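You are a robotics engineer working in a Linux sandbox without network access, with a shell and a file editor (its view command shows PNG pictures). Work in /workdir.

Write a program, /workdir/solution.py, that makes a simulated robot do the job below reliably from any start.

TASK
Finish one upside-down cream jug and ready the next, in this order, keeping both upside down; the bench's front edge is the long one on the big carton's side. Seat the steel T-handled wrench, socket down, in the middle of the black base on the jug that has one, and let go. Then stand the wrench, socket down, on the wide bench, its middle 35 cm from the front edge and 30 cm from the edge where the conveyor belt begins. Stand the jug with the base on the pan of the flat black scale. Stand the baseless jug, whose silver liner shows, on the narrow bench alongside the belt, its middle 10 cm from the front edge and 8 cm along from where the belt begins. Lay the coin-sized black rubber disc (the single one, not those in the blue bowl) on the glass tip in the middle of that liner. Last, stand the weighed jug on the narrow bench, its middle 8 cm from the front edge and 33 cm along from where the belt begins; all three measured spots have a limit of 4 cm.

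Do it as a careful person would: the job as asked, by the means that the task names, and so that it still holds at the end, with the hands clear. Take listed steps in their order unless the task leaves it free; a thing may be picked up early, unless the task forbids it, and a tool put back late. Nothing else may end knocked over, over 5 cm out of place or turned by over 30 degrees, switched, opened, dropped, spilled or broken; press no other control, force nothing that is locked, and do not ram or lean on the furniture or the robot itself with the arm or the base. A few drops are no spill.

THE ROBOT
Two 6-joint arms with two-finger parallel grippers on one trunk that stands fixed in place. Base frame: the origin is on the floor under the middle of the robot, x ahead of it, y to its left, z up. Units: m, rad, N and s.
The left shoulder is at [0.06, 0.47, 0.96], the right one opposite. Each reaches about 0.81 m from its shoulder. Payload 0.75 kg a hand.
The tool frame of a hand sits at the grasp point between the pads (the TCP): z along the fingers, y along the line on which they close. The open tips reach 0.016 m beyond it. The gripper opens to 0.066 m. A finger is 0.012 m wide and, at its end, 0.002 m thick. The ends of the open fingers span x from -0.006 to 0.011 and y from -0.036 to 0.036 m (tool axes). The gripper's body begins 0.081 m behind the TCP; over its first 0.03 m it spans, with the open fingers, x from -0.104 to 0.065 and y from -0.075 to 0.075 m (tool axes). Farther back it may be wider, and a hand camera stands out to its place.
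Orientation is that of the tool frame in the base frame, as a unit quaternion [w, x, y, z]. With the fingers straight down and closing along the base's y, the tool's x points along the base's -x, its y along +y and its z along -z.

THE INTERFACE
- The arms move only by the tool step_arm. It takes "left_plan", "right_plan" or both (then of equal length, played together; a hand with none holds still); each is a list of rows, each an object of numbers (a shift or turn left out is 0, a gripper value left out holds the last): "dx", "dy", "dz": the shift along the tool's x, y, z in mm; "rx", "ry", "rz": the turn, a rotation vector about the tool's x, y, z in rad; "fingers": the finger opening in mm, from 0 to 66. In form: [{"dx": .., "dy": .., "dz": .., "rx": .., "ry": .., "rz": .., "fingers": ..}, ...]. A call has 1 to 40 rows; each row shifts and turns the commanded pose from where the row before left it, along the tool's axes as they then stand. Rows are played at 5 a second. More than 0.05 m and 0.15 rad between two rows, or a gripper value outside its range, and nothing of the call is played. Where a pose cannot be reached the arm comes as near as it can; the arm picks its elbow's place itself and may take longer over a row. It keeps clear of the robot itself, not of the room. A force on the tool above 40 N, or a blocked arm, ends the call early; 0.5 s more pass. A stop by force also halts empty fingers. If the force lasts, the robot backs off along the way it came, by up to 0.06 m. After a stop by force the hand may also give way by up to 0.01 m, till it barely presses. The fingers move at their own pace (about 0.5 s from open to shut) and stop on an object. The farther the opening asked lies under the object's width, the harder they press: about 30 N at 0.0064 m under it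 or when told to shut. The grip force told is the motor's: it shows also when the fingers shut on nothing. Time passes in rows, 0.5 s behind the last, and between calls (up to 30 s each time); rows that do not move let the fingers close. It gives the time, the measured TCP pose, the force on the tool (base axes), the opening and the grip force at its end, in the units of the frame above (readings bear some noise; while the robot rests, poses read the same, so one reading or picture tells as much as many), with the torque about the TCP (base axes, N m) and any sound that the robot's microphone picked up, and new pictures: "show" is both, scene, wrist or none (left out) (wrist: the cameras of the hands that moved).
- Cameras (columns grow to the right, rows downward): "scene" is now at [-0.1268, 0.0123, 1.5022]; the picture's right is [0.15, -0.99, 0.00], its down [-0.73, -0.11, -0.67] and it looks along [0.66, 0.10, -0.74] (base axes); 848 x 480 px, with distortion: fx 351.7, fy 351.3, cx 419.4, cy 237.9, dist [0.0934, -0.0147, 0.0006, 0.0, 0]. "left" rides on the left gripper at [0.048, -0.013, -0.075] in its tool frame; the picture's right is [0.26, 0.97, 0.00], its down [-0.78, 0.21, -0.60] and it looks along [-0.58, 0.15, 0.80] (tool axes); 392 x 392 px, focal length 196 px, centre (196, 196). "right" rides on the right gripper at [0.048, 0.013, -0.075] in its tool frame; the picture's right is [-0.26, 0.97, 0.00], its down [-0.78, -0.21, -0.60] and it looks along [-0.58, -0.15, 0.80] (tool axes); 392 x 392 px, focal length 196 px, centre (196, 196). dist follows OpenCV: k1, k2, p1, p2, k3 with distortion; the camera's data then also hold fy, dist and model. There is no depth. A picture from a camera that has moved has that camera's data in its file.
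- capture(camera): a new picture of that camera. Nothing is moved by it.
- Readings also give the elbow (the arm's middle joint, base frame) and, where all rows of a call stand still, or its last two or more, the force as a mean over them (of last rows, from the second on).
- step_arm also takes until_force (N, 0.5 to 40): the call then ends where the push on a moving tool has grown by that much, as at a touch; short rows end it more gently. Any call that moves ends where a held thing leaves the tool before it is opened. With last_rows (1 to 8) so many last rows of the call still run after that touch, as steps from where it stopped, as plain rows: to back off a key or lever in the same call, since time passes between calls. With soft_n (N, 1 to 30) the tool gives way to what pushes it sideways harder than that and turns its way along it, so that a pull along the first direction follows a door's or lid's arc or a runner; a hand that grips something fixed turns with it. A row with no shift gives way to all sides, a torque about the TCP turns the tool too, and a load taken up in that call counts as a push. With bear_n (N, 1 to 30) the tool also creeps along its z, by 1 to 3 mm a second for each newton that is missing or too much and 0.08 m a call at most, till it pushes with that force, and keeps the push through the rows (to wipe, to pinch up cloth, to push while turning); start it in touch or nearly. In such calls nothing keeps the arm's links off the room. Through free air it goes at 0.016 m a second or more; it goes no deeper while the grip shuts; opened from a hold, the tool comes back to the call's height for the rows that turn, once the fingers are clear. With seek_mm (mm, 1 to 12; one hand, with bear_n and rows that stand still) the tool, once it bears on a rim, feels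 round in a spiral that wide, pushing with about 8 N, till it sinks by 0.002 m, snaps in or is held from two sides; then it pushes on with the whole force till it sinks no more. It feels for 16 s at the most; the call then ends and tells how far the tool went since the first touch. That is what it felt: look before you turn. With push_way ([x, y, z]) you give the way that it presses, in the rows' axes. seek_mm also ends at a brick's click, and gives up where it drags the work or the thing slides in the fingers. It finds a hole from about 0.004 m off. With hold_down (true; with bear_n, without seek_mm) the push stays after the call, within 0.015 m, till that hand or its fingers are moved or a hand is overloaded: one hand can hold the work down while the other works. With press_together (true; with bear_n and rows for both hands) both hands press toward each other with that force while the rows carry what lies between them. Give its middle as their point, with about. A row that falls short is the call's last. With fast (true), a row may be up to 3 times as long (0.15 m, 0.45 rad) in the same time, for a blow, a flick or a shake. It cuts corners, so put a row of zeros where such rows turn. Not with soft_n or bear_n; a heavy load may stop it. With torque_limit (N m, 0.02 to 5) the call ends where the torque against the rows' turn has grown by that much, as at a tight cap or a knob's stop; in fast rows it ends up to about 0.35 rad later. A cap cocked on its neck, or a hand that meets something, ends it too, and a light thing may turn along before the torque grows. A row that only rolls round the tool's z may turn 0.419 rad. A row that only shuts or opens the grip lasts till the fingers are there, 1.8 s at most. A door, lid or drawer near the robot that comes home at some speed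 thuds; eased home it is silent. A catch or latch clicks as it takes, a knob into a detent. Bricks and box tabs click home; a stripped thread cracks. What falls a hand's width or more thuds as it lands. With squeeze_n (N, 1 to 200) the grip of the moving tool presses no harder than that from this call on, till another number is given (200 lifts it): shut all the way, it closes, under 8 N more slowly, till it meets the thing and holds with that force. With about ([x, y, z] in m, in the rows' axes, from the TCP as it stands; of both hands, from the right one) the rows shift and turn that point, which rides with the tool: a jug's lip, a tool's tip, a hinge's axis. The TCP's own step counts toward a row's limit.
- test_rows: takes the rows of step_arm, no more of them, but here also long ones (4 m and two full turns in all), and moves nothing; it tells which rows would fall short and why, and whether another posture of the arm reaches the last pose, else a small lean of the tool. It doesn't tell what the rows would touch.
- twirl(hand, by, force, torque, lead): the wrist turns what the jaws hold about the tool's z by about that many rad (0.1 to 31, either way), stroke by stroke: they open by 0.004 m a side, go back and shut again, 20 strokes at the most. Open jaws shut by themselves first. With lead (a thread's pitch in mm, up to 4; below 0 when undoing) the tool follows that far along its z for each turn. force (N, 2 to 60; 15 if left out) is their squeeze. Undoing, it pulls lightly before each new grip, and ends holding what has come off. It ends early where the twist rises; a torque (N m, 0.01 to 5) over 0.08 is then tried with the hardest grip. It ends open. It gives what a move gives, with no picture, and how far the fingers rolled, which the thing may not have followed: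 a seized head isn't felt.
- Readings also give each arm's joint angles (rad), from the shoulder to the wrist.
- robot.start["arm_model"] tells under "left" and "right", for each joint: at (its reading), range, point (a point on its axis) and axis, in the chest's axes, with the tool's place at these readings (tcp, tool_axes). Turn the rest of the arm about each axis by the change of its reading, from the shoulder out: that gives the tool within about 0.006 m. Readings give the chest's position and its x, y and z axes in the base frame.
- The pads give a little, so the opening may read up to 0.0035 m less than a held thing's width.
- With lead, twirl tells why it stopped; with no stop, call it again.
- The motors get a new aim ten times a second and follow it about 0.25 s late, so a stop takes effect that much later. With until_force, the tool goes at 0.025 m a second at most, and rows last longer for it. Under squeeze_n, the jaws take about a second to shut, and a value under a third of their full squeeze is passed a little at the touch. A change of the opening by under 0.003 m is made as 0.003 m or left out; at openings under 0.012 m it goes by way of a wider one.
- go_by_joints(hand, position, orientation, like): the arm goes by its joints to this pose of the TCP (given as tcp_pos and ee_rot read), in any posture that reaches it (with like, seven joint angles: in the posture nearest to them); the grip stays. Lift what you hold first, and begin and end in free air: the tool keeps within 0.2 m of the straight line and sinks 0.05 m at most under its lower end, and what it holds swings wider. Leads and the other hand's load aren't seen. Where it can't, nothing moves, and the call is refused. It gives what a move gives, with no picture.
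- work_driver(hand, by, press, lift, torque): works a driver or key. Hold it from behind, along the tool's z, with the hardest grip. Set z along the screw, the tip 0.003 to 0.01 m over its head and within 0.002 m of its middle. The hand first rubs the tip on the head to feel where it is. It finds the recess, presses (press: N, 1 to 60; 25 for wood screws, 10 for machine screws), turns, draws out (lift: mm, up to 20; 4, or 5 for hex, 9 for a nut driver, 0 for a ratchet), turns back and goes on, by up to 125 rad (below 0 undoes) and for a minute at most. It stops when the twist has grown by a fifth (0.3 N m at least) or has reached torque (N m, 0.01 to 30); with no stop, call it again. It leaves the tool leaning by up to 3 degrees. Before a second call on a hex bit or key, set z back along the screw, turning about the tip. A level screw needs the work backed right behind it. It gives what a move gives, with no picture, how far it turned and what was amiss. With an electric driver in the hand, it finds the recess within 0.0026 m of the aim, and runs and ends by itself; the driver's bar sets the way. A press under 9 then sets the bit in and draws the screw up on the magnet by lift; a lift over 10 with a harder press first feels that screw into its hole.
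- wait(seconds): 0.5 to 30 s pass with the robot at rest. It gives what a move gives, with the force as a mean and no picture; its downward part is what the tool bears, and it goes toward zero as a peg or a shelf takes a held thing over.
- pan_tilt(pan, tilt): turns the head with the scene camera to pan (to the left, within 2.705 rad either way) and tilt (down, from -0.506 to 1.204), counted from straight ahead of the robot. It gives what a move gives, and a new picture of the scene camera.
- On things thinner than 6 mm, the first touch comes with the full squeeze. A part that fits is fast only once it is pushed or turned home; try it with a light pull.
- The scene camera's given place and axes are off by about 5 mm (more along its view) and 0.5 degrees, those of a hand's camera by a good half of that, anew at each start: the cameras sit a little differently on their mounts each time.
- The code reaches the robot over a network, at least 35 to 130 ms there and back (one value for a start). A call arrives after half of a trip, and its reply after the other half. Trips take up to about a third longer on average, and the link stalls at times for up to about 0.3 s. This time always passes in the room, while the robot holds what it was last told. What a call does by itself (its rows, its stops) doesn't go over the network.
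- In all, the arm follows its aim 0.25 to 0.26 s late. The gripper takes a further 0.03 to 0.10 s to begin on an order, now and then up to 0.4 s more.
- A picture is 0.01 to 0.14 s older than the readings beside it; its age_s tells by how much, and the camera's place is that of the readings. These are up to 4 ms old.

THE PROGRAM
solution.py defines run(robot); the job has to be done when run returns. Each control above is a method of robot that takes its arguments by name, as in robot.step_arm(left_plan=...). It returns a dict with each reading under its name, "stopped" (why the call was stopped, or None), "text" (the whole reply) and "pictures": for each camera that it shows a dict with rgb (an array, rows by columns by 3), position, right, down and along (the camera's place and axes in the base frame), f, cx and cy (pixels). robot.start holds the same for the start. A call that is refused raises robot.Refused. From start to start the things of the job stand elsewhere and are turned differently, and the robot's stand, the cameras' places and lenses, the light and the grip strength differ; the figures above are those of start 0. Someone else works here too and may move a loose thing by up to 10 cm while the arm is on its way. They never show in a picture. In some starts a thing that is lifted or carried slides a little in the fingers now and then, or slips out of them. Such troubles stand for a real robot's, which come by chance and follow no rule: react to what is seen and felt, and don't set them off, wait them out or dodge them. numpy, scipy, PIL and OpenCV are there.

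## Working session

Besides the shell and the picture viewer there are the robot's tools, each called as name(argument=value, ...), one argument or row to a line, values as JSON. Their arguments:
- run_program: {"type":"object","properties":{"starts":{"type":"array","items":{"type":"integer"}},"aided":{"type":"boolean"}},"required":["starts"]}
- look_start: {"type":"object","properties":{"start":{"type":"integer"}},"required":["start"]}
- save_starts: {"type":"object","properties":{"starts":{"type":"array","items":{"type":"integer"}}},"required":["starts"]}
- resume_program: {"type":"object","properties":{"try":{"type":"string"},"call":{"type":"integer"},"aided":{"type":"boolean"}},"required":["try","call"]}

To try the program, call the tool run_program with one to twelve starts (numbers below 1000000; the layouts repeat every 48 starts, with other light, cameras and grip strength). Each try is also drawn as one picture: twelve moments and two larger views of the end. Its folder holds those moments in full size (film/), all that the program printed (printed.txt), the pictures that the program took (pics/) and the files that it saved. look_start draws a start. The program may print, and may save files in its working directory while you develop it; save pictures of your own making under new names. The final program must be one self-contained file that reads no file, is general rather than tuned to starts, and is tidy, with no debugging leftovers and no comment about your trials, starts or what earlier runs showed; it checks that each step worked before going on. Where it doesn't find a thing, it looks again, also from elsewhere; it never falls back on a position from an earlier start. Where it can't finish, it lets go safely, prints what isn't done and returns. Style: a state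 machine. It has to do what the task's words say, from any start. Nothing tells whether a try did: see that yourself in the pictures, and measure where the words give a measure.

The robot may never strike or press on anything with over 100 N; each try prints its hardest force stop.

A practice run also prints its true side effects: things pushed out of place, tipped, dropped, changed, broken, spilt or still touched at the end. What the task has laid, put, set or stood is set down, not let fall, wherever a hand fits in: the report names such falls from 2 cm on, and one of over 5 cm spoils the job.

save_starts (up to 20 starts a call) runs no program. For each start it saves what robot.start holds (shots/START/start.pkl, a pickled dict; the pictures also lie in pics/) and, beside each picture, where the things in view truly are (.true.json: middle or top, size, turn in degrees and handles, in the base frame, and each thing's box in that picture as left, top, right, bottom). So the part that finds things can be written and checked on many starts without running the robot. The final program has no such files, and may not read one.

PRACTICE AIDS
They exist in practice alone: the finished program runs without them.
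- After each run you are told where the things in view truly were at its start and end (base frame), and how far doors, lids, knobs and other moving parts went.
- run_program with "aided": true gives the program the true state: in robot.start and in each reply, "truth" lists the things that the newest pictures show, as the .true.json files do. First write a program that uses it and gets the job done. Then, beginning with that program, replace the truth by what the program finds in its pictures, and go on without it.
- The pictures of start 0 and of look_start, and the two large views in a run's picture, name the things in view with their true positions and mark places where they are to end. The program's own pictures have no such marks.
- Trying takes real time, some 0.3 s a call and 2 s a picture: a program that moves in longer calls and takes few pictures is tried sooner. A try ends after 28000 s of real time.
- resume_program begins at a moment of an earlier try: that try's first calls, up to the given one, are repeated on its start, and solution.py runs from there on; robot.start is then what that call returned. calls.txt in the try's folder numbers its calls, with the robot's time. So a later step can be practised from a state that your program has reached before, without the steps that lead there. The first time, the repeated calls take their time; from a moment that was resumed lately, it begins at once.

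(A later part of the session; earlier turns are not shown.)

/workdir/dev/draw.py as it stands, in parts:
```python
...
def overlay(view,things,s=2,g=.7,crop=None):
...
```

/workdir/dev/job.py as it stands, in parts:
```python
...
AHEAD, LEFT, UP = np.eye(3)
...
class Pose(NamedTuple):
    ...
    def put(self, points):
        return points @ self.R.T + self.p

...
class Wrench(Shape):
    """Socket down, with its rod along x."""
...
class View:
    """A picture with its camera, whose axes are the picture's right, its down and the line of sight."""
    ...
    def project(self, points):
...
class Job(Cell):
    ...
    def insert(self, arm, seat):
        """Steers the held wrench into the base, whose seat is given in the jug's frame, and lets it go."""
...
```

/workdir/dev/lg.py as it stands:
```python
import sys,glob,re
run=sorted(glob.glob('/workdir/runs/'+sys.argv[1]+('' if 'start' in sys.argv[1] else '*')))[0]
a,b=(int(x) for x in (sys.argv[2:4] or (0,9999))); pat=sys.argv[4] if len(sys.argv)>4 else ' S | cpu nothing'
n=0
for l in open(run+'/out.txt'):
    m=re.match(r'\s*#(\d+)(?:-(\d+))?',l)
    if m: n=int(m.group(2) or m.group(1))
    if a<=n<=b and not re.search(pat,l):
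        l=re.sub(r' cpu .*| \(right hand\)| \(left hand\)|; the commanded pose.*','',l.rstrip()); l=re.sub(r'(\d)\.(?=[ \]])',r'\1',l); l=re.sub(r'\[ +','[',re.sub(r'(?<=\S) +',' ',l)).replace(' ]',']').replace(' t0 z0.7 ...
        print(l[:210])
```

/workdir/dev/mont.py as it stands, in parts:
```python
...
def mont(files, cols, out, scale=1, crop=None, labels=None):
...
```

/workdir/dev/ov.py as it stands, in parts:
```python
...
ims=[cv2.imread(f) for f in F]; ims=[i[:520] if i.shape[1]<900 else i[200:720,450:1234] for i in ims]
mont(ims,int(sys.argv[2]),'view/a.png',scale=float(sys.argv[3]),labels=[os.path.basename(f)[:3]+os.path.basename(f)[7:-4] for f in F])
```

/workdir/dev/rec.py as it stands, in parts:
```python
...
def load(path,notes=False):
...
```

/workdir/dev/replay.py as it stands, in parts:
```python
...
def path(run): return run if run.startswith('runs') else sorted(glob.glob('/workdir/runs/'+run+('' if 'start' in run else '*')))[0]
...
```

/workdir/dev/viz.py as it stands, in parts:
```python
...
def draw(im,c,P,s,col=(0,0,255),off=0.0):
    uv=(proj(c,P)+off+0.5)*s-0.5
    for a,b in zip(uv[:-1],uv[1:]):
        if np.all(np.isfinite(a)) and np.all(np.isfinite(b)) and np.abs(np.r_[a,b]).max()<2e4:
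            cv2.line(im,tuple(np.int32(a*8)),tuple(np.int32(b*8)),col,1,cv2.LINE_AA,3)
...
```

run_program(
  starts=[1,4,0,2],
  aided=true,
)

```text
start 1: the program ran to its end; ended at 599 s after 254 calls; force stops 0; side effects: none; picture: runs/019_start1/film.png
truly, at the start (base frame, m): socket wrench middle [0.388, -0.238, 0.756], turned -136.0 degrees; jug base middle [0.378, -0.072, 0.96], turned 78.0 degrees; end bench top [0.73, 0.85, 0.72], turned -90.0 degrees; based vacuum jug middle [0.383, -0.048, 0.841], turned 78.0 degrees; baseless vacuum jug middle [0.474, 0.179, 0.841], turned 9.0 degrees; rubber tip guard middle [0.38, -0.16, 0.724], turned -90.0 degrees; glass tip of the liner top [0.449, 0.175, 0.943], turned -110.0 degrees; jug lid middle [0.379, -0.069, 0.729], turned to 0.0 degrees (shut 0.0, open 70.0); jug base middle [0.459, -0.4, 0.896], turned -52.0 degrees; jug base middle [0.461, -0.4, 0.878], turned 80.0 degrees; jug base middle [0.461, -0.4, 0.86], turned -171.0 degrees
truly, at the end (base frame, m): socket wrench middle [0.667, 0.394, 0.756], turned -115.0 degrees; jug base middle [0.546, -0.136, 0.978], turned 77.0 degrees; based vacuum jug middle [0.551, -0.111, 0.859], turned 77.0 degrees; baseless vacuum jug middle [0.407, 0.016, 0.841], turned 18.0 degrees; rubber tip guard middle [0.378, 0.008, 0.952], turned -97.0 degrees; glass tip of the liner top [0.384, 0.009, 0.943], turned -102.0 degrees; jug base middle [0.459, -0.4, 0.896], turned -52.0 degrees; jug base middle [0.461, -0.4, 0.878], turned 80.0 degrees; jug base middle [0.461, -0.4, 0.86], turned -171.0 degrees; jug base middle [0.46, -0.4, 0.842], turned 35.0 degrees; jug base middle [0.376, -0.521, 0.77], turned 108.0 degrees; jug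 base middle [0.384, -0.82, 0.914], turned 148.0 degrees; jug base middle [0.461, -0.4, 0.824], turned 156.0 degrees; jug base middle [0.384, -0.82, 0.896], turned 165.0 degrees; jug base middle [0.376, -0.522, 0.752], turned 62.0 degrees; jug base middle [0.46, -0.4, 0.806], turned 62.0 degrees
truly, parts that move: jug lid turns from 0 (shut) to 70 (open) degrees: 0 at the start, 0 to 0 on the way, 0 at the end; kitchen scale tare button slides from 0 (shut) to 2 (open) mm: -0 at the start, -0 to -0 on the way, -0 at the end; stop button slides from 0 (shut) to 4 (open) mm: -0 at the start, -0 to -0 on the way, -0 at the end; start button slides from 0 (shut) to 4 (open) mm: -0 at the start, -0 to -0 on the way, -0 at the end; speed dial turns from -110 (shut) to 110 (open) degrees: 0 at the start, 0 to 0 on the way, 0 at the end; jug lid turns from 0 (shut) to 70 (open) degrees: 0 at the start, 0 to 0 on the way, 0 at the end; jug lid turns from 0 (shut) to 70 (open) degrees: 0 at the start, 0 to 0 on the way, 0 at the end; jug lid turns from 0 (shut) to 70 (open) degrees: 0 at the start, 0 to 0 on the way, 0 at the end
not where it was.
Trouble while laying the disc on the glass tip: the disc is not where it was.
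Trouble while laying the disc on the glass tip: the disc is not where it was.
Trouble while laying the disc on the glass tip: the disc is not where it was.
Trouble while laying the disc on the glass tip: the disc is not where it was.
Trouble while laying the disc on the glass tip: the disc is not where it was.
Trouble while letting go: the left arm cannot reach [0.3 0.  1.1].
Trouble while laying the disc on the glass tip: the disc is not where it was.
Not done: laying the disc on the glass tip; standing the weighed jug on the narrow bench; making sure that all still stands.
calls 254 clock 599.2

start 4: the program ran to its end; ended at 576 s after 262 calls; force stops 0; side effects: none; picture: runs/019_start4/film.png
truly, at the start (base frame, m): socket wrench middle [0.388, -0.288, 0.756], turned -136.0 degrees; jug base middle [0.378, -0.122, 0.96], turned 78.0 degrees; based vacuum jug middle [0.383, -0.098, 0.841], turned 78.0 degrees; baseless vacuum jug middle [0.454, 0.11, 0.841], turned 180.0 degrees; rubber tip guard middle [0.38, -0.21, 0.724], turned -90.0 degrees; glass tip of the liner top [0.479, 0.11, 0.943], turned 60.0 degrees; jug base middle [0.459, -0.45, 0.896], turned -52.0 degrees; jug base middle [0.461, -0.45, 0.878], turned 80.0 degrees; jug base middle [0.461, -0.45, 0.86], turned -171.0 degrees; jug base middle [0.46, -0.45, 0.842], turned 35.0 degrees; jug lid middle [0.379, -0.119, 0.729], turned to 0.0 degrees (shut 0.0, open 70.0); jug base middle [0.461, -0.45, 0.824], turned 156.0 degrees; jug base middle [0.46, -0.45, 0.806], turned 62.0 degrees; jug lid middle [0.476, 0.11, 0.729], turned to 0.0 degrees (shut 0.0, open 70.0)
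truly, at the end (base frame, m): socket wrench middle [0.645, 0.338, 0.756], turned -122.0 degrees; jug base middle [0.535, -0.169, 0.978], turned 77.0 degrees; end bench top [0.73, 0.8, 0.72], turned -90.0 degrees; based vacuum jug middle [0.541, -0.145, 0.859], turned 77.0 degrees; baseless vacuum jug middle [0.389, -0.038, 0.841], turned -170.0 degrees; rubber tip guard middle [0.409, -0.037, 0.952], turned -106.0 degrees; glass tip of the liner top [0.414, -0.034, 0.943], turned 70.0 degrees; kitchen scale middle [0.55, -0.2, 0.729], turned 0.0 degrees; jug base middle [0.459, -0.45, 0.896], turned -52.0 degrees; jug base middle [0.461, -0.45, 0.878], turned 80.0 degrees; jug base middle [0.461, -0.45, 0.86], turned -171.0 degrees; jug base middle [0.46, -0.45, 0.842], turned 35.0 degrees; kitchen scale tare button middle [0.605, -0.286, 0.739], slid to -0.0 (shut 0.0, open 0.002)
truly, parts that move: jug lid turns from 0 (shut) to 70 (open) degrees: 0 at the start, 0 to 0 on the way, 0 at the end; jug lid turns from 0 (shut) to 70 (open) degrees: 0 at the start, 0 to 0 on the way, 0 at the end; jug lid turns from 0 (shut) to 70 (open) degrees: 0 at the start, 0 to 0 on the way, 0 at the end; kitchen scale tare button slides from 0 (shut) to 2 (open) mm: -0 at the start, -0 to -0 on the way, -0 at the end; start button slides from 0 (shut) to 4 (open) mm: -0 at the start, -0 to -0 on the way, -0 at the end; jug lid turns from 0 (shut) to 70 (open) degrees: 0 at the start, 0 to 0 on the way, 0 at the end; jug lid turns from 0 (shut) to 70 (open) degrees: 0 at the start, 0 to 0 on the way, 0 at the end; jug lid turns from 0 (shut) to 70 (open) degrees: 0 at the start, 0 to 0 on the way, 0 at the end
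tip: the disc is not where it was.
Trouble while letting go: the right arm cannot reach [ 0.5 -0.1  1.1].
Trouble while laying the disc on the glass tip: the disc is not where it was.
Trouble while laying the disc on the glass tip: the disc is not where it was.
Trouble while letting go: the right arm cannot reach [ 0.5 -0.1  1.1].
Trouble while laying the disc on the glass tip: the disc is not where it was.
Trouble while letting go: the right arm cannot reach [ 0.4 -0.1  1.1].
Trouble while letting go: the right arm cannot reach [ 0.4 -0.1  1.1].
Not done: laying the disc on the glass tip; standing the weighed jug on the narrow bench; making sure that all still stands.
calls 262 clock 576.3

start 0: the program ran to its end; ended at 573 s after 363 calls; force stops 0; side effects: none; picture: runs/019_start0/film.png
truly, at the start (base frame, m): socket wrench middle [0.438, -0.288, 0.756], turned -136.0 degrees; jug base middle [0.428, -0.122, 0.96], turned 78.0 degrees; end bench top [0.78, 0.8, 0.72], turned -90.0 degrees; based vacuum jug middle [0.433, -0.098, 0.841], turned 78.0 degrees; baseless vacuum jug middle [0.464, 0.149, 0.841], turned -173.0 degrees; rubber tip guard middle [0.43, -0.21, 0.724], turned -90.0 degrees; glass tip of the liner top [0.489, 0.152, 0.943], turned 67.0 degrees; jug base middle [0.509, -0.45, 0.896], turned -52.0 degrees; jug base middle [0.511, -0.45, 0.878], turned 80.0 degrees; jug base middle [0.511, -0.45, 0.86], turned -171.0 degrees; jug lid middle [0.429, -0.119, 0.729], turned to 0.0 degrees (shut 0.0, open 70.0); jug base middle [0.51, -0.45, 0.842], turned 35.0 degrees; jug base middle [0.511, -0.45, 0.824], turned 156.0 degrees
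truly, at the end (base frame, m): socket wrench middle [0.427, -0.121, 1.008], turned -145.0 degrees; jug base middle [0.428, -0.123, 0.96], turned 78.0 degrees; end bench top [0.78, 0.8, 0.72], turned -90.0 degrees; based vacuum jug middle [0.433, -0.098, 0.841], turned 78.0 degrees; baseless vacuum jug middle [0.464, 0.149, 0.841], turned -173.0 degrees; rubber tip guard middle [0.43, -0.21, 0.724], turned -90.0 degrees; glass tip of the liner top [0.489, 0.152, 0.943], turned 67.0 degrees; jug base middle [0.509, -0.45, 0.896], turned -52.0 degrees; jug base middle [0.511, -0.45, 0.878], turned 80.0 degrees; jug base middle [0.511, -0.45, 0.86], turned -171.0 degrees; jug base middle [0.45, 0.33, 0.734], turned -90.0 degrees; jug base middle [0.51, -0.45, 0.842], turned 35.0 degrees; jug base middle [0.511, -0.45, 0.824], turned 156.0 degrees; jug base middle [0.426, -0.571, 0.77], turned 108.0 degrees; jug base middle [0.51, -0.45, 0.806], turned 62.0 degrees; jug base middle [0.426, -0.572, 0.752], turned 62.0 degrees
truly, parts that move: jug lid turns from 0 (shut) to 70 (open) degrees: 0 at the start, 0 to 0 on the way, 0 at the end; kitchen scale tare button slides from 0 (shut) to 2 (open) mm: -0 at the start, -0 to -0 on the way, -0 at the end; jug lid turns from 0 (shut) to 70 (open) degrees: 0 at the start, 0 to 0 on the way, 0 at the end; jug lid turns from 0 (shut) to 70 (open) degrees: 0 at the start, 0 to 0 on the way, 0 at the end; jug lid turns from 0 (shut) to 70 (open) degrees: 0 at the start, 0 to 0 on the way, 0 at the end; jug lid turns from 0 (shut) to 70 (open) degrees: 0 at the start, 0 to 0 on the way, 0 at the end
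the wrench in the base: the based is not where it was.
Trouble while seating the wrench in the base: the right arm fell short.
Trouble while letting go: the right arm fell short.
Trouble while seating the wrench in the base: the wrench is not to be found.
Trouble while letting go: the left arm cannot reach [0.6 0.4 1.1].
Trouble while letting go: the left arm cannot reach [0.6 0.4 1.1].
Not done: seating the wrench in the base; standing the wrench on the wide bench; standing the jug with the base on the scale; standing the baseless jug on the narrow bench; laying the disc on the glass tip; standing the weighed jug on the narrow bench; making sure that all still stands.
calls 363 clock 573.0

start 2: the program ran to its end; ended at 486 s after 216 calls; force stops 2, the hardest at 40 N; side effects: none; picture: runs/019_start2/film.png
truly, at the start (base frame, m): socket wrench middle [0.438, -0.288, 0.756], turned -136.0 degrees; jug base middle [0.428, -0.122, 0.96], turned 78.0 degrees; end bench top [0.78, 0.8, 0.72], turned -90.0 degrees; based vacuum jug middle [0.433, -0.098, 0.841], turned 78.0 degrees; baseless vacuum jug middle [0.56, 0.133, 0.841], turned -1.0 degrees; rubber tip guard middle [0.43, -0.21, 0.724], turned -90.0 degrees; glass tip of the liner top [0.535, 0.134, 0.943], turned -121.0 degrees; jug base middle [0.509, -0.45, 0.896], turned -52.0 degrees; jug base middle [0.511, -0.45, 0.878], turned 80.0 degrees
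truly, at the end (base frame, m): socket wrench middle [0.438, -0.113, 1.013], turned -133.0 degrees; jug base middle [0.428, -0.122, 0.96], turned 78.0 degrees; end bench top [0.78, 0.8, 0.72], turned -90.0 degrees; based vacuum jug middle [0.433, -0.098, 0.841], turned 78.0 degrees; kitchen scale pan top [0.6, -0.182, 0.738], turned 0.0 degrees; baseless vacuum jug middle [0.56, 0.133, 0.841], turned -1.0 degrees; rubber tip guard middle [0.43, -0.21, 0.724], turned -90.0 degrees; glass tip of the liner top [0.535, 0.134, 0.943], turned -121.0 degrees; jug base middle [0.523, -0.435, 0.896], turned -47.0 degrees; jug base middle [0.524, -0.434, 0.878], turned 85.0 degrees; jug base middle [0.524, -0.435, 0.86], turned -166.0 degrees; jug base middle [0.523, -0.435, 0.842], turned 40.0 degrees; jug base middle [0.425, -0.568, 0.772], turned 90.0 degrees; jug base middle [0.525, -0.435, 0.824], turned 161.0 degrees; jug base middle [0.45, 0.33, 0.734], turned -90.0 degrees; jug base middle [0.42, -0.572, 0.752], turned 50.0 degrees
truly, parts that move: jug lid turns from 0 (shut) to 70 (open) degrees: 0 at the start, 0 to 0 on the way, 0 at the end; kitchen scale tare button slides from 0 (shut) to 2 (open) mm: -0 at the start, -0 to -0 on the way, -0 at the end

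Trouble while standing the wrench on the wide bench: the wrench is not where it was.
Trouble while standing the wrench on the wide bench: the wrench is not to be found.
Trouble while standing the wrench on the wide bench: the wrench is not to be found.
Trouble while standing the wrench on the wide bench: the wrench is not to be found.
Trouble while standing the wrench on the wide bench: the wrench is not to be found.
Not done: standing the wrench on the wide bench; standing the jug with the base on the scale; standing the baseless jug on the narrow bench; laying the disc on the glass tip; standing the weighed jug on the narrow bench; making sure that all still stands.
calls 215 clock 485.9
```

```bash
cd /workdir && python3 dev/lg.py 019_start0 8 110 ' S |check_load' | cut -c1-185
```

```text
  #8 fit H Fingers 0.81/84 [-1.6 -1.9 6.7] yaw 0.0 tilt [-0.1 0] d [-0.6 0.1 1.7]
  #4-8 calibrate [50.8 14.1 -80.1]
#8 seat_wrench t=14.4 socket w [438 -288 756] y-136; based va [433 -98 841] y78; baseless [464 149 841] y-173; rubber t [430 -210 724] y-90 t0 z0.72
  #11-11 choose right z [0.25, 0.23, -0.94] p [445.7 -298.8 782.4] q [20.4 24.2 118.8 22.7 19.9 -42.8] dyaw -11 q [43.9 15.9 77.6 -4.5 66.9 13.1]
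  #13 find H Wrench 0.81/179 [445.7 -285.3 725.4] yaw 43.8 tilt [-0.1 -1.5] d [1.2 16 5.3]
  #15 find H Wrench 0.77/247 [439.4 -286.5 725.2] yaw 43.3 tilt [0.2 -0.3] d [-1.6 -1.9 0.2]
  #11-20 take w 7.4 off [-3.9 14.5 5.1] skew [-1.1 1 0.4] held-nominal [-0.6 -0.1 0.1]
  #22 held H Wrench 0.72/152 [445.8 -282.1 755] yaw 42.9 tilt [5.4 -6.3] d [-1.7 -1.6 -1.5]
  #25 held H Wrench 0.81/171 [465 -154.5 1017.1] yaw 31.8 tilt [-0.1 0.4] d [-0.1 -0 -0]
  #25 find H BasedJug 0.87/82 [427.1 -96.1 727.5] yaw 78.6 tilt [4.2 -0.4] d [-1.7 2.5 1.7]
  #28 held H Wrench 0.80/169 [426.1 -122.5 985.3] yaw 33.4 tilt [-0.1 -0.1] d [-0 -0 0.2]
  #28 find H BasedJug 0.84/96 [422.9 -123.1 728.1] yaw 78.3 tilt [-0.6 -0.1] d [-2.3 1.9 3.3]
  #27-28 compare est [3.6 -2 13.1] [-0.2 -0 0.1] true [2.2 -4.5 15] t2 dyaw 1.0
  #30 held H Wrench 0.82/172 [422 -120.5 987.7] yaw 33.4 tilt [-0.1 0.2] d [-0 -0 -0]
  #30 find H BasedJug 0.88/93 [422.8 -122.2 728.3] yaw 78.3 tilt [-0.5 -0.1] d [-0.2 0.1 0.2]
  #29-30 compare est [-0.3 -0.2 15.4] [0.1 0.2 0.1] true [-1.8 -2.5 18] t2 dyaw 1.0
  #32 held H Wrench 0.80/169 [422.2 -120.4 981.2] yaw 33.4 tilt [0.3 -0.5] d [0 0 0]
  #32 find H BasedJug 0.85/88 [423.1 -121.9 728.1] yaw 78.3 tilt [-0.4 -0.1] d [0.2 -0 -0.3]
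  #31-32 compare est [-0.2 -0 9.2] [-0 -0.6 0.1] true [-1.8 -2.5 11] t3 dyaw 1.0
  #35 held H Wrench 0.82/172 [421.7 -119.6 986.2] yaw 33.2 tilt [-0.1 0] d [0 0 -0]
  #35 find H BasedJug 0.90/90 [422.7 -121.8 727.9] yaw 78.3 tilt [-0.4 -0.1] d [-0 0 -0.1]
  #34-35 compare est [0 0.6 14.2] [-0.1 0.1 -0.1] true [-2.8 -1.5 17] t2 dyaw 1.0
  #37 held H Wrench 0.82/173 [422.3 -119 974.1] yaw 33.0 tilt [0.1 0.1] d [0 0 -0.2]
  #37 find H BasedJug 0.86/90 [422.8 -121.6 727.9] yaw 78.3 tilt [-0.4 -0.1] d [-0.3 0.3 -0.1]
  #36-37 compare est [0.1 1 2.2] [0.2 -0 -0.3] true [-1.8 -1.5 5] t3 dyaw 0.0
  #37-41 touch_down True lag [2.2 3 6] F [12.8, 14.4, 14.9]
  #45 find H BasedJug 0.88/106 [422.4 -122.7 729.5] yaw 78.3 tilt [-0.3 -0.2] d [-0.5 -1.4 1.6]
  #45 rest H Wrench 0.78/248 [423.6 -119.4 969.7] yaw 33.5 tilt [-2 0.9] d [2.8 4 -3.9]
  seated wrench 0.7848101265822784 248 [2.7 0.6 -3.8] [-1.2 1.8 0.2]
  #47 find H BasedJug 0.82/110 [424.4 -121.7 727.2] yaw 78.2 tilt [-0.2 -0] d [2.8 0.6 -2.4]
  #47 rest H Wrench 0.78/277 [423.2 -119.9 968.1] yaw 34.1 tilt [-2.9 2.5] d [1.4 3.9 -3.2]
  seated wrench 0.7780898876404494 277 [-0.5 1.4 -3.1] [-1.1 3.7 0.9]
  #44-47 is_seated False true [0.2 1.5 0] t0 dyaw 0.0
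#47 seat_wrench t=84.5 socket w [428 -121 1000] y-147 t0 z0.964; based va [433 -98 841] y78; baseless [464 149 841] y-173; rubber t [430 -210 724] y-90 t0 z0.72
  #49-49 choose right z [0.28, 0.19, -0.94] p [444.7 -131.1 1023.3] q [41.7 14.7 80.8 -0.8 60.8 7.5] dyaw -3 q [43.4 13.5 82 -3 61 13.1]
  #51 find H Wrench 0.77/171 [423.9 -122.1 969.4] yaw 34.5 tilt [-2 0.7] d [-13.2 -1.4 3.2]
  #53 find H Wrench 0.71/229 [424.6 -115.3 970.3] yaw 33.4 tilt [-0.3 0.4] d [-1.3 0.2 -0.2]
  #49-57 take w 7.0 off [-16.7 18.1 9.3] skew [1 1.8 0.1] held-nominal [0.6 0.1 0.8]
  #59 held H Wrench 0.85/171 [422.7 -117.8 999.9] yaw 32.5 tilt [0.6 -0.4] d [-0.9 -0.7 0.1]
  #62 held H Wrench 0.82/165 [449.5 -148.8 1022] yaw 31.2 tilt [0.3 -0.1] d [0.1 0 -0.1]
  #62 find H BasedJug NONE near [414 -112.5 729.4]
Trouble while seating the wrench in the base: the based is not where it was.
#62 let_go t=109.5
  #63 held H Wrench 0.81/162 [449.6 -148.6 1022.9] yaw 31.2 tilt [0.5 -0.1] d [-0 -0 0]
  #65 held H Wrench 0.84/167 [427.8 -114.7 1013.2] yaw 33.2 tilt [0.1 -0.5] d [-0 -0 0.1]
  #67 held H Wrench 0.82/165 [424.8 -113.5 989.7] yaw 33.5 tilt [0.2 -0.1] d [0 -0 -0]
  #68-72 touch_down True lag [3.3 1.5 -14.3] F [15.8, 14.5, 5.5]
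#77 seat_wrench t=129.7 socket w [428 -121 1008] y-146 t4 z0.965; based va [433 -98 841] y78; baseless [464 149 841] y-173; rubber t [430 -210 724] y-90 t0 z0.72
  #79-79 choose right z [0.29, 0.19, -0.94] p [450.4 -132.8 1026.3] q [41.7 16.5 77.1 -2.6 64.6 9.4] dyaw -1 q [43.8 14.7 79.8 -4.1 64 13.5]
  #81 find H Wrench 0.81/182 [425.6 -113.4 978.3] yaw 34.9 tilt [3.3 -0.2] d [-5.2 -0.2 4.8]
  #83 find H Wrench 0.75/237 [425 -121.3 978.3] yaw 34.1 tilt [-0 -0.5] d [-0.5 3.2 1.6]
  #79-87 take w 7.4 off [-22.8 13.4 14.3] skew [3.6 3.7 -0.9] held-nominal [-0.3 0.1 -0.5]
  #89 held H Wrench 0.85/172 [429.6 -119.1 999.4] yaw 33.3 tilt [1.6 -3.7] d [1.3 0.5 0.2]
  #92 held H Wrench 0.80/165 [444.1 -153.2 1024.1] yaw 31.2 tilt [0.3 -0] d [0.1 0.1 -0.4]
  #92 find H BasedJug NONE near [407.8 -117.1 734.3]
Trouble while seating the wrench in the base: the based is not where it was.
#92 let_go t=155.7
  #93 held H Wrench 0.83/169 [444.3 -152.9 1025.4] yaw 31.2 tilt [0.4 -0.2] d [-0 -0 0.1]
  #95 held H Wrench 0.81/167 [424.7 -121.9 1020.3] yaw 33.7 tilt [0 -0] d [-0 -0 0]
  #97 held H Wrench 0.84/171 [424 -119.5 999.3] yaw 34.3 tilt [0.2 0] d [-0 -0 0.1]
  #98-106 touch_down True lag [3.2 2.5 -14.6] F [16.5, 16.7, 4.8]
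```

```bash
cd /workdir && python3 dev/lg.py 019_start2 8 100 ' S |check_load|held H' | cut -c1-185; grep Trouble runs/019_start0/out.txt | cut -c1-150 | uniq -c
```

```text
  #8 fit H Fingers 0.76/79 [-0.9 2.6 -4] yaw 0.6 tilt [-0.2 -0.1] d [0.1 0.6 -0]
  #4-8 calibrate [50 10.3 -70]
#8 seat_wrench t=15.0 socket w [438 -288 756] y-136; based va [433 -98 841] y78; baseless [560 133 841] y-1; rubber t [430 -210 724] y-90 t0 z0.72
  #11-11 choose right z [0.25, 0.24, -0.94] p [439 -273.4 782.2] q [24.3 24.6 117.9 20 19.6 -37.4] dyaw -11 q [46.4 17.9 74.6 -5 68 14.6]
  #13 find H Wrench 0.77/161 [450.4 -292.6 711.6] yaw 46.4 tilt [-2.5 -2.7] d [11.3 -14.2 -8.5]
  #15 find H Wrench 0.75/264 [439.1 -282.6 715.2] yaw 47.1 tilt [0 1.4] d [0.1 0.7 4.5]
  #11-20 take w 6.2 off [4.1 -6.8 -4.8] skew [-3.4 0.1 1.3] held-nominal [-0.9 0.1 0.2]
  #25 find H BasedJug 0.83/62 [432.1 -108.8 716.6] yaw 79.2 tilt [2.6 0.3] d [5.4 -3.3 1.2]
  #28 find H BasedJug 0.80/87 [435.1 -125.3 717.3] yaw 79.2 tilt [-0.5 -0.5] d [-1 1.8 2.5]
  #27-28 compare est [-0.5 -1.6 13.1] [0.1 -0.1 0.1] true [0.2 -6.5 15] t4 dyaw 0.0
  #30 find H BasedJug 0.79/84 [434.9 -125.5 717.4] yaw 79.2 tilt [-0.5 -0.5] d [-0 -0.2 0.1]
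  #29-30 compare est [-0.9 -1.8 15] [0 0.2 -0] true [0.2 -6.5 17] t3 dyaw 0.0
  #32 find H BasedJug 0.81/88 [434.8 -125.2 717.7] yaw 79.1 tilt [-0.5 -0.4] d [0.3 0.3 0.3]
  #31-32 compare est [0.2 -0.2 15.8] [-0.2 -0 0.1] true [1.2 -4.5 18] t3 dyaw 0.0
  #34 find H BasedJug 0.69/73 [434.6 -124.6 717.5] yaw 79.1 tilt [-0.4 -0.2] d [0.5 0.2 -0.2]
  #33-34 compare est [0.1 1.8 3.8] [0.1 -0.5 0.3] true [1.2 -2.5 6] t4 dyaw 0.0
  #34-39 touch_down True lag [0.1 4.3 7.7] F [8.9, 12.9, 15.1]
  #43 find H BasedJug 0.64/78 [434.7 -125.4 719.3] yaw 79.0 tilt [-0.3 -0.2] d [0.2 -1.2 1.7]
  #43 rest H Wrench 0.72/254 [436.2 -123.5 960.5] yaw 34.2 tilt [-2.7 0.3] d [2.6 3.5 -2.8]
  seated wrench 0.7236467236467237 254 [2.3 -0.7 -2.8] [-2.1 1.8 0.1]
  #45 find H BasedJug 0.78/103 [433.9 -126.9 717.9] yaw 79.0 tilt [-0.3 -0.1] d [-0.4 -1.5 -1.4]
  #45 rest H Wrench 0.77/238 [435.6 -124.8 957.3] yaw 33.9 tilt [-2.4 0.4] d [2.5 3.4 -4.6]
  seated wrench 0.7652733118971061 238 [2.3 -0.4 -4.6] [-1.8 1.7 -0]
  #42-45 is_seated True true [2.2 -0.5 0] t0 dyaw 0.0
#45 stand_wrench t=84.1 socket w [430 -123 1000] y-147 t0 z0.964; based va [433 -98 841] y78; baseless [560 133 841] y-1; rubber t [430 -210 724] y-90 t0 z0.72
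  #47-47 choose left z [0.46, -0.76, -0.45] p [479.8 -85 1028.9] q [50.9 35.6 63.9 21.5 18.9 66.1] dyaw 60 q [6.7 50.9 88.5 18.5 -23.3 76.6]
  #49 find H Wrench 0.62/121 [431.5 -121.4 946.2] yaw 30.4 tilt [4.4 -1.8] d [-1.9 -14.5 -17.9]
  #51 find H Wrench 0.68/216 [427.4 -122.5 954.5] yaw 31.6 tilt [2.1 -0.7] d [-0.4 7.2 0.9]
  #47-55 take w 7.2 off [-4.8 -13.3 -9.5] skew [2.9 1.7 -3.4] held-nominal [-0.6 0.6 0.2]
Trouble while standing the wrench on the wide bench: the left arm was stopped: stopped in row 3: the force on the tool passed its limit at 40 N (the readings are from after the stop)
#59 let_go t=112.2
Trouble while putting back: the left arm was stopped: stopped in row 4: the force on the tool passed its limit at 40 N (the readings are from after the stop)
#63 stand_wrench t=119.6 socket w [438 -113 1013] y-133 t30 z0.925; based va [433 -98 841] y78; baseless [560 133 841] y-1; rubber t [430 -210 724] y-90 t0 z0.72
  #66-66 choose left z [0.36, -0.86, -0.36] p [484.4 -97 1029.2] q [49 39 59.7 44 22.1 37.2] dyaw 60 q [4 52.5 87.1 -3.3 -25.6 88.2]
  #68 find H Wrench NONE near [427.7 -128.7 954.4]
Trouble while standing the wrench on the wide bench: the wrench is not where it was.
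#68 let_go t=136.0
#70 stand_wrench t=140.2 socket w [438 -113 1013] y-133 t30 z0.925; based va [433 -98 841] y78; baseless [560 133 841] y-1; rubber t [430 -210 724] y-90 t0 z0.72
  #74-74 choose None
  #74-74 choose right z [0.91, 0.19, -0.36] p [481.8 -551.6 785.2] q [-25.6 38 135.3 -38 -62 103.6] dyaw -30 q [36.3 44.5 109.8 68.5 -55.1 73.2]
  #75-76 by_joints [-34 11.7 139.4 -34.6 -17.3 58.6] [-34.1 10.8 139.1 -38.1 -17.1 61.6] t 157.6
  #78 find H Wrench NONE near [496.7 -505.6 715.2]
Trouble while standing the wrench on the wide bench: the wrench is not where it was.
#78 let_go t=161.9
#80 stand_wrench t=166.0 socket w [438 -113 1013] y-133 t30 z0.925; based va [433 -98 841] y78; baseless [560 133 841] y-1; rubber t [430 -210 724] y-90 t0 z0.72
  #81-82 by_joints [-36.1 -1.3 130.9 -34.6 15.6 40.6] [-36.4 -0.4 131.6 -33.8 15 39.4] t 170.9
  #84-84 choose None
  #84-84 choose right z [0.93, 0.06, -0.36] p [493.7 -548.7 785.2] q [-19.1 37.9 135.8 -22.7 -61.5 101.7] dyaw -15 q [41.5 39.3 127.6 59.4 -60.2 87]
  #85-86 by_joints [-21.4 10.3 139.3 -16.8 -15 55.5] [-21.3 9.5 139.1 -18.1 -15.1 56.8] t 180.5
  #88 find H Wrench NONE near [515.8 -504.7 715.2]
Trouble while standing the wrench on the wide bench: the wrench is not where it was.
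#88 let_go t=184.2
Trouble while letting go: the right arm cannot reach [0.3 -0.5 0.8].
#89 stand_wrench t=186.2 socket w [438 -113 1013] y-133 t30 z0.925; based va [433 -98 841] y78; baseless [560 133 841] y-1; rubber t [430 -210 724] y-90 t0 z0.72
  #90-91 by_joints [-19.1 -0.1 128.2 -12.5 16.6 37.1] [-19.1 0.9 128.4 -11.8 16.9 36.3] t 190.3
  #93-93 choose None
  #93-93 choose right z [0.93, 0.08, -0.36] p [504.2 -553 785.2] q [-20.2 38.3 133.1 -26.1 -59.6 103.2] dyaw -15 q [40.6 39.2 128.4 56.5 -60.1 87.9]
  #94-95 by_joints [-23 9.7 137.6 -19.8 -12.5 56.2] [-23 9 137 -18 -12.4 54.5] t 199.6
  #97 find H Wrench NONE near [524.9 -508.5 715.2]
Trouble while standing the wrench on the wide bench: the wrench is not where it was.
#97 let_go t=203.4
  #99 REFUSED go_by_joints it found no way there; nothing moved
Trouble while letting go: go_by_joints was refused: it found no way there; nothing moved.
#99 stand_wrench t=207.2 socket w [438 -113 1013] y-133 t30 z0.925; based va [433 -98 841] y78; baseless [560 133 841] y-1; rubber t [430 -210 724] y-90 t0 z0.72
      9 Trouble while seating the wrench in the base: the based is not where it was.
      1 Trouble while seating the wrench in the base: the right arm fell short.
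      1 Trouble while letting go: the right arm fell short.
      1 Trouble while seating the wrench in the base: the wrench is not to be found.
      2 Trouble while letting go: the left arm cannot reach [0.6 0.4 1.1].
```

```bash
cd /workdir && python3 dev/lg.py 019_start2 54 63 ' S ' | cut -c1-185; cat > dev/seen.py <<'E'
import sys,glob; sys.path.insert(0,'/workdir/dev')
from job import *; import rec, draw; from mont import mont
np.set_printoptions(linewidth=200,suppress=True,precision=1)
def sights(run,shape=None):
    L=rec.load('/workdir/runs/'+run,notes=True); calls=[x for x in L if x[0]!='note']; out=[]
    for n,k,r in L:
        if n=='note' and k['tag']=='see' and (shape is None or k['shape'] in shape):
            r=calls[k['n']][2]; h=[c for c in r['pictures'] if c!='scene'][0]
            k=dict(k,run=run,hand=h,pic=r['pictures'][h],truth=r.get('truth'),reply=r); out.append(k)
    return out
def view_of(k):
    v=View(k['pic'],Pose(*k['cam'])); v.free=np.unpackbits(k['free'])[:392*392].reshape(392,392); return v
def pose_of(k): return Pose(*(k['seen'][0] if k['seen'] else k['near']))
def crop(v,things,point,half,k=4,g=.7):
    im=draw.overlay(v,things,k,g); c=((v.project(point)+.5)*k).astype(int); h=half*k
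    return np.pad(im,((h,h),(h,h),(0,0)))[max(c[1],0):max(c[1],0)+2*h,max(c[0],0):max(c[0],0)+2*h].copy()
E
cat > /tmp/t8.py <<'E'
from seen import *
ims=[]
for run,n in (('019_start0',15),('019_start0',45),('019_start0',47),('019_start0',37),('019_start2',49),('019_start2',51)):
    k=[k for k in sights(run,['Wrench']) if k['n']==n][0]; v=view_of(k); P=pose_of(k)
    ims.append(crop(v,[(Wrench(),P)],P.put(.045*UP),88,3))
mont(ims,3,'view/a.png')
E
PYTHONPATH=dev python3 /tmp/t8.py
```

```text
  #47-55 take w 7.2 off [-4.8 -13.3 -9.5] skew [2.9 1.7 -3.4] held-nominal [-0.6 0.6 0.2]
  #57 held H Wrench 0.60/103 [434.1 -122.5 972.8] yaw 33.8 tilt [2.1 -3] d [5.3 0.3 -1.2]
  #56-57 check_load w 7.2 socket w [428 -123 1021] y-147 t2 z0.984
Trouble while standing the wrench on the wide bench: the left arm was stopped: stopped in row 3: the force on the tool passed its limit at 40 N (the readings are from after the stop)
#59 let_go t=112.2
  #60 held H Wrench 0.58/98 [435.6 -116.6 983.7] yaw 29.4 tilt [1 -0.2] d [0 -0 0]
  #59-60 check_load w 7.2 socket w [433 -116 1032] y-148 t4 z0.989
Trouble while putting back: the left arm was stopped: stopped in row 4: the force on the tool passed its limit at 40 N (the readings are from after the stop)
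#63 stand_wrench t=119.6 socket w [438 -113 1013] y-133 t30 z0.925; based va [433 -98 841] y78; baseless [560 133 841] y-1; rubber t [430 -210 724] y-90 t0 z0.72Traceback (most recent call last):
  File "/tmp/t8.py", line 1, in <module>
    from seen import *
  File "/workdir/dev/seen.py", line 2, in <module>
    from job import *; import rec, draw; from mont import mont
    ^^^^^^^^^^^^^^^^^
  File "/workdir/dev/job.py", line 11, in <module>
    import cv2
ModuleNotFoundError: No module named 'cv2'
```

View /workdir/view/a.png

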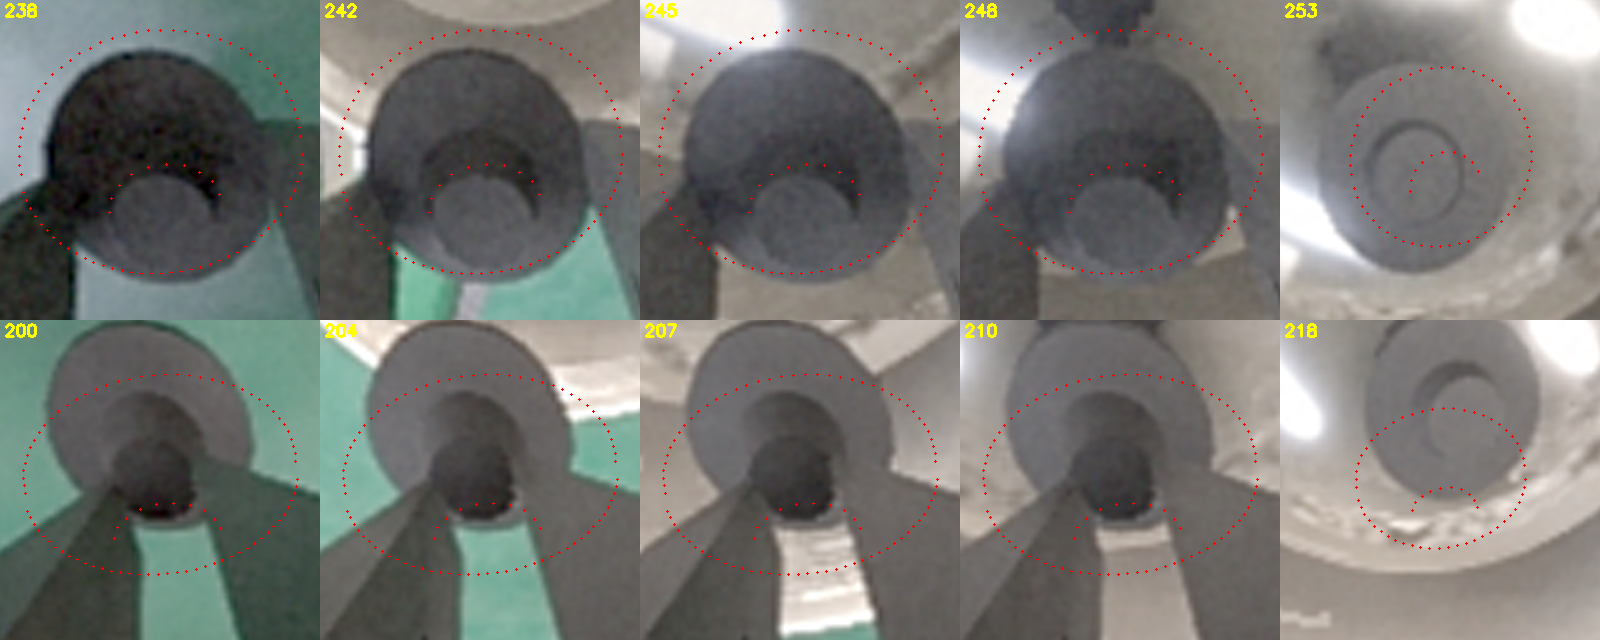

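```bash
cd /workdir && cat > py <<'E'
#!/bin/bash
cd /workdir; PYTHONPATH=$PYTHONPATH:/workdir/dev exec python3 "$@"
E
chmod +x py; ./py /tmp/t8.py && echo ok; ./py - <<'E'
import rec,numpy as np
L=rec.load('runs/019_start2')
for n in range(55,63):
    nm,k,r=L[n]; print(n,nm,len(k.get('left_plan',[])),np.round(r['left_tcp_pos'],3),r['left_wrist_force'],np.degrees(r['left_joint angles']).round(0),(r['stopped'] or '')[:20])
E
```

```text
ok
55 step_arm 6 [ 0.475 -0.099  1.019] [-11.4, 16.7, 0.5] [53. 39.  0. 58.  8. 23. 76.] 
56 step_arm 8 [ 0.475 -0.1    1.039] [8.1, -10.0, -16.4] [53. 39.  0. 54.  6. 29. 76.] 
57 step_arm 1 [ 0.475 -0.1    1.04 ] [9.6, -12.6, -15.6] [53. 39.  0. 54.  6. 29. 76.] 
58 step_arm 4 [ 0.472 -0.102  1.052] [11.5, -15.0, -14.0] [52. 39.  0. 51. 14. 32. 72.] 
59 step_arm 25 [ 0.481 -0.093  1.048] [-8.6, 8.8, -5.7] [51. 39.  0. 52. 13. 32. 72.] stopped in row 3 (le
60 step_arm 1 [ 0.48  -0.094  1.048] [-8.4, 9.2, -5.6] [51. 39.  0. 52. 14. 32. 72.] 
61 step_arm 4 [ 0.473 -0.101  1.052] [3.8, -7.2, 1.8] [53. 39.  0. 51.  9. 31. 77.] stopped in row 4 (le
62 step_arm 6 [ 0.473 -0.101  1.052] [-3.7, 3.4, -1.8] [53. 39.  0. 51. 10. 32. 77.] 
```

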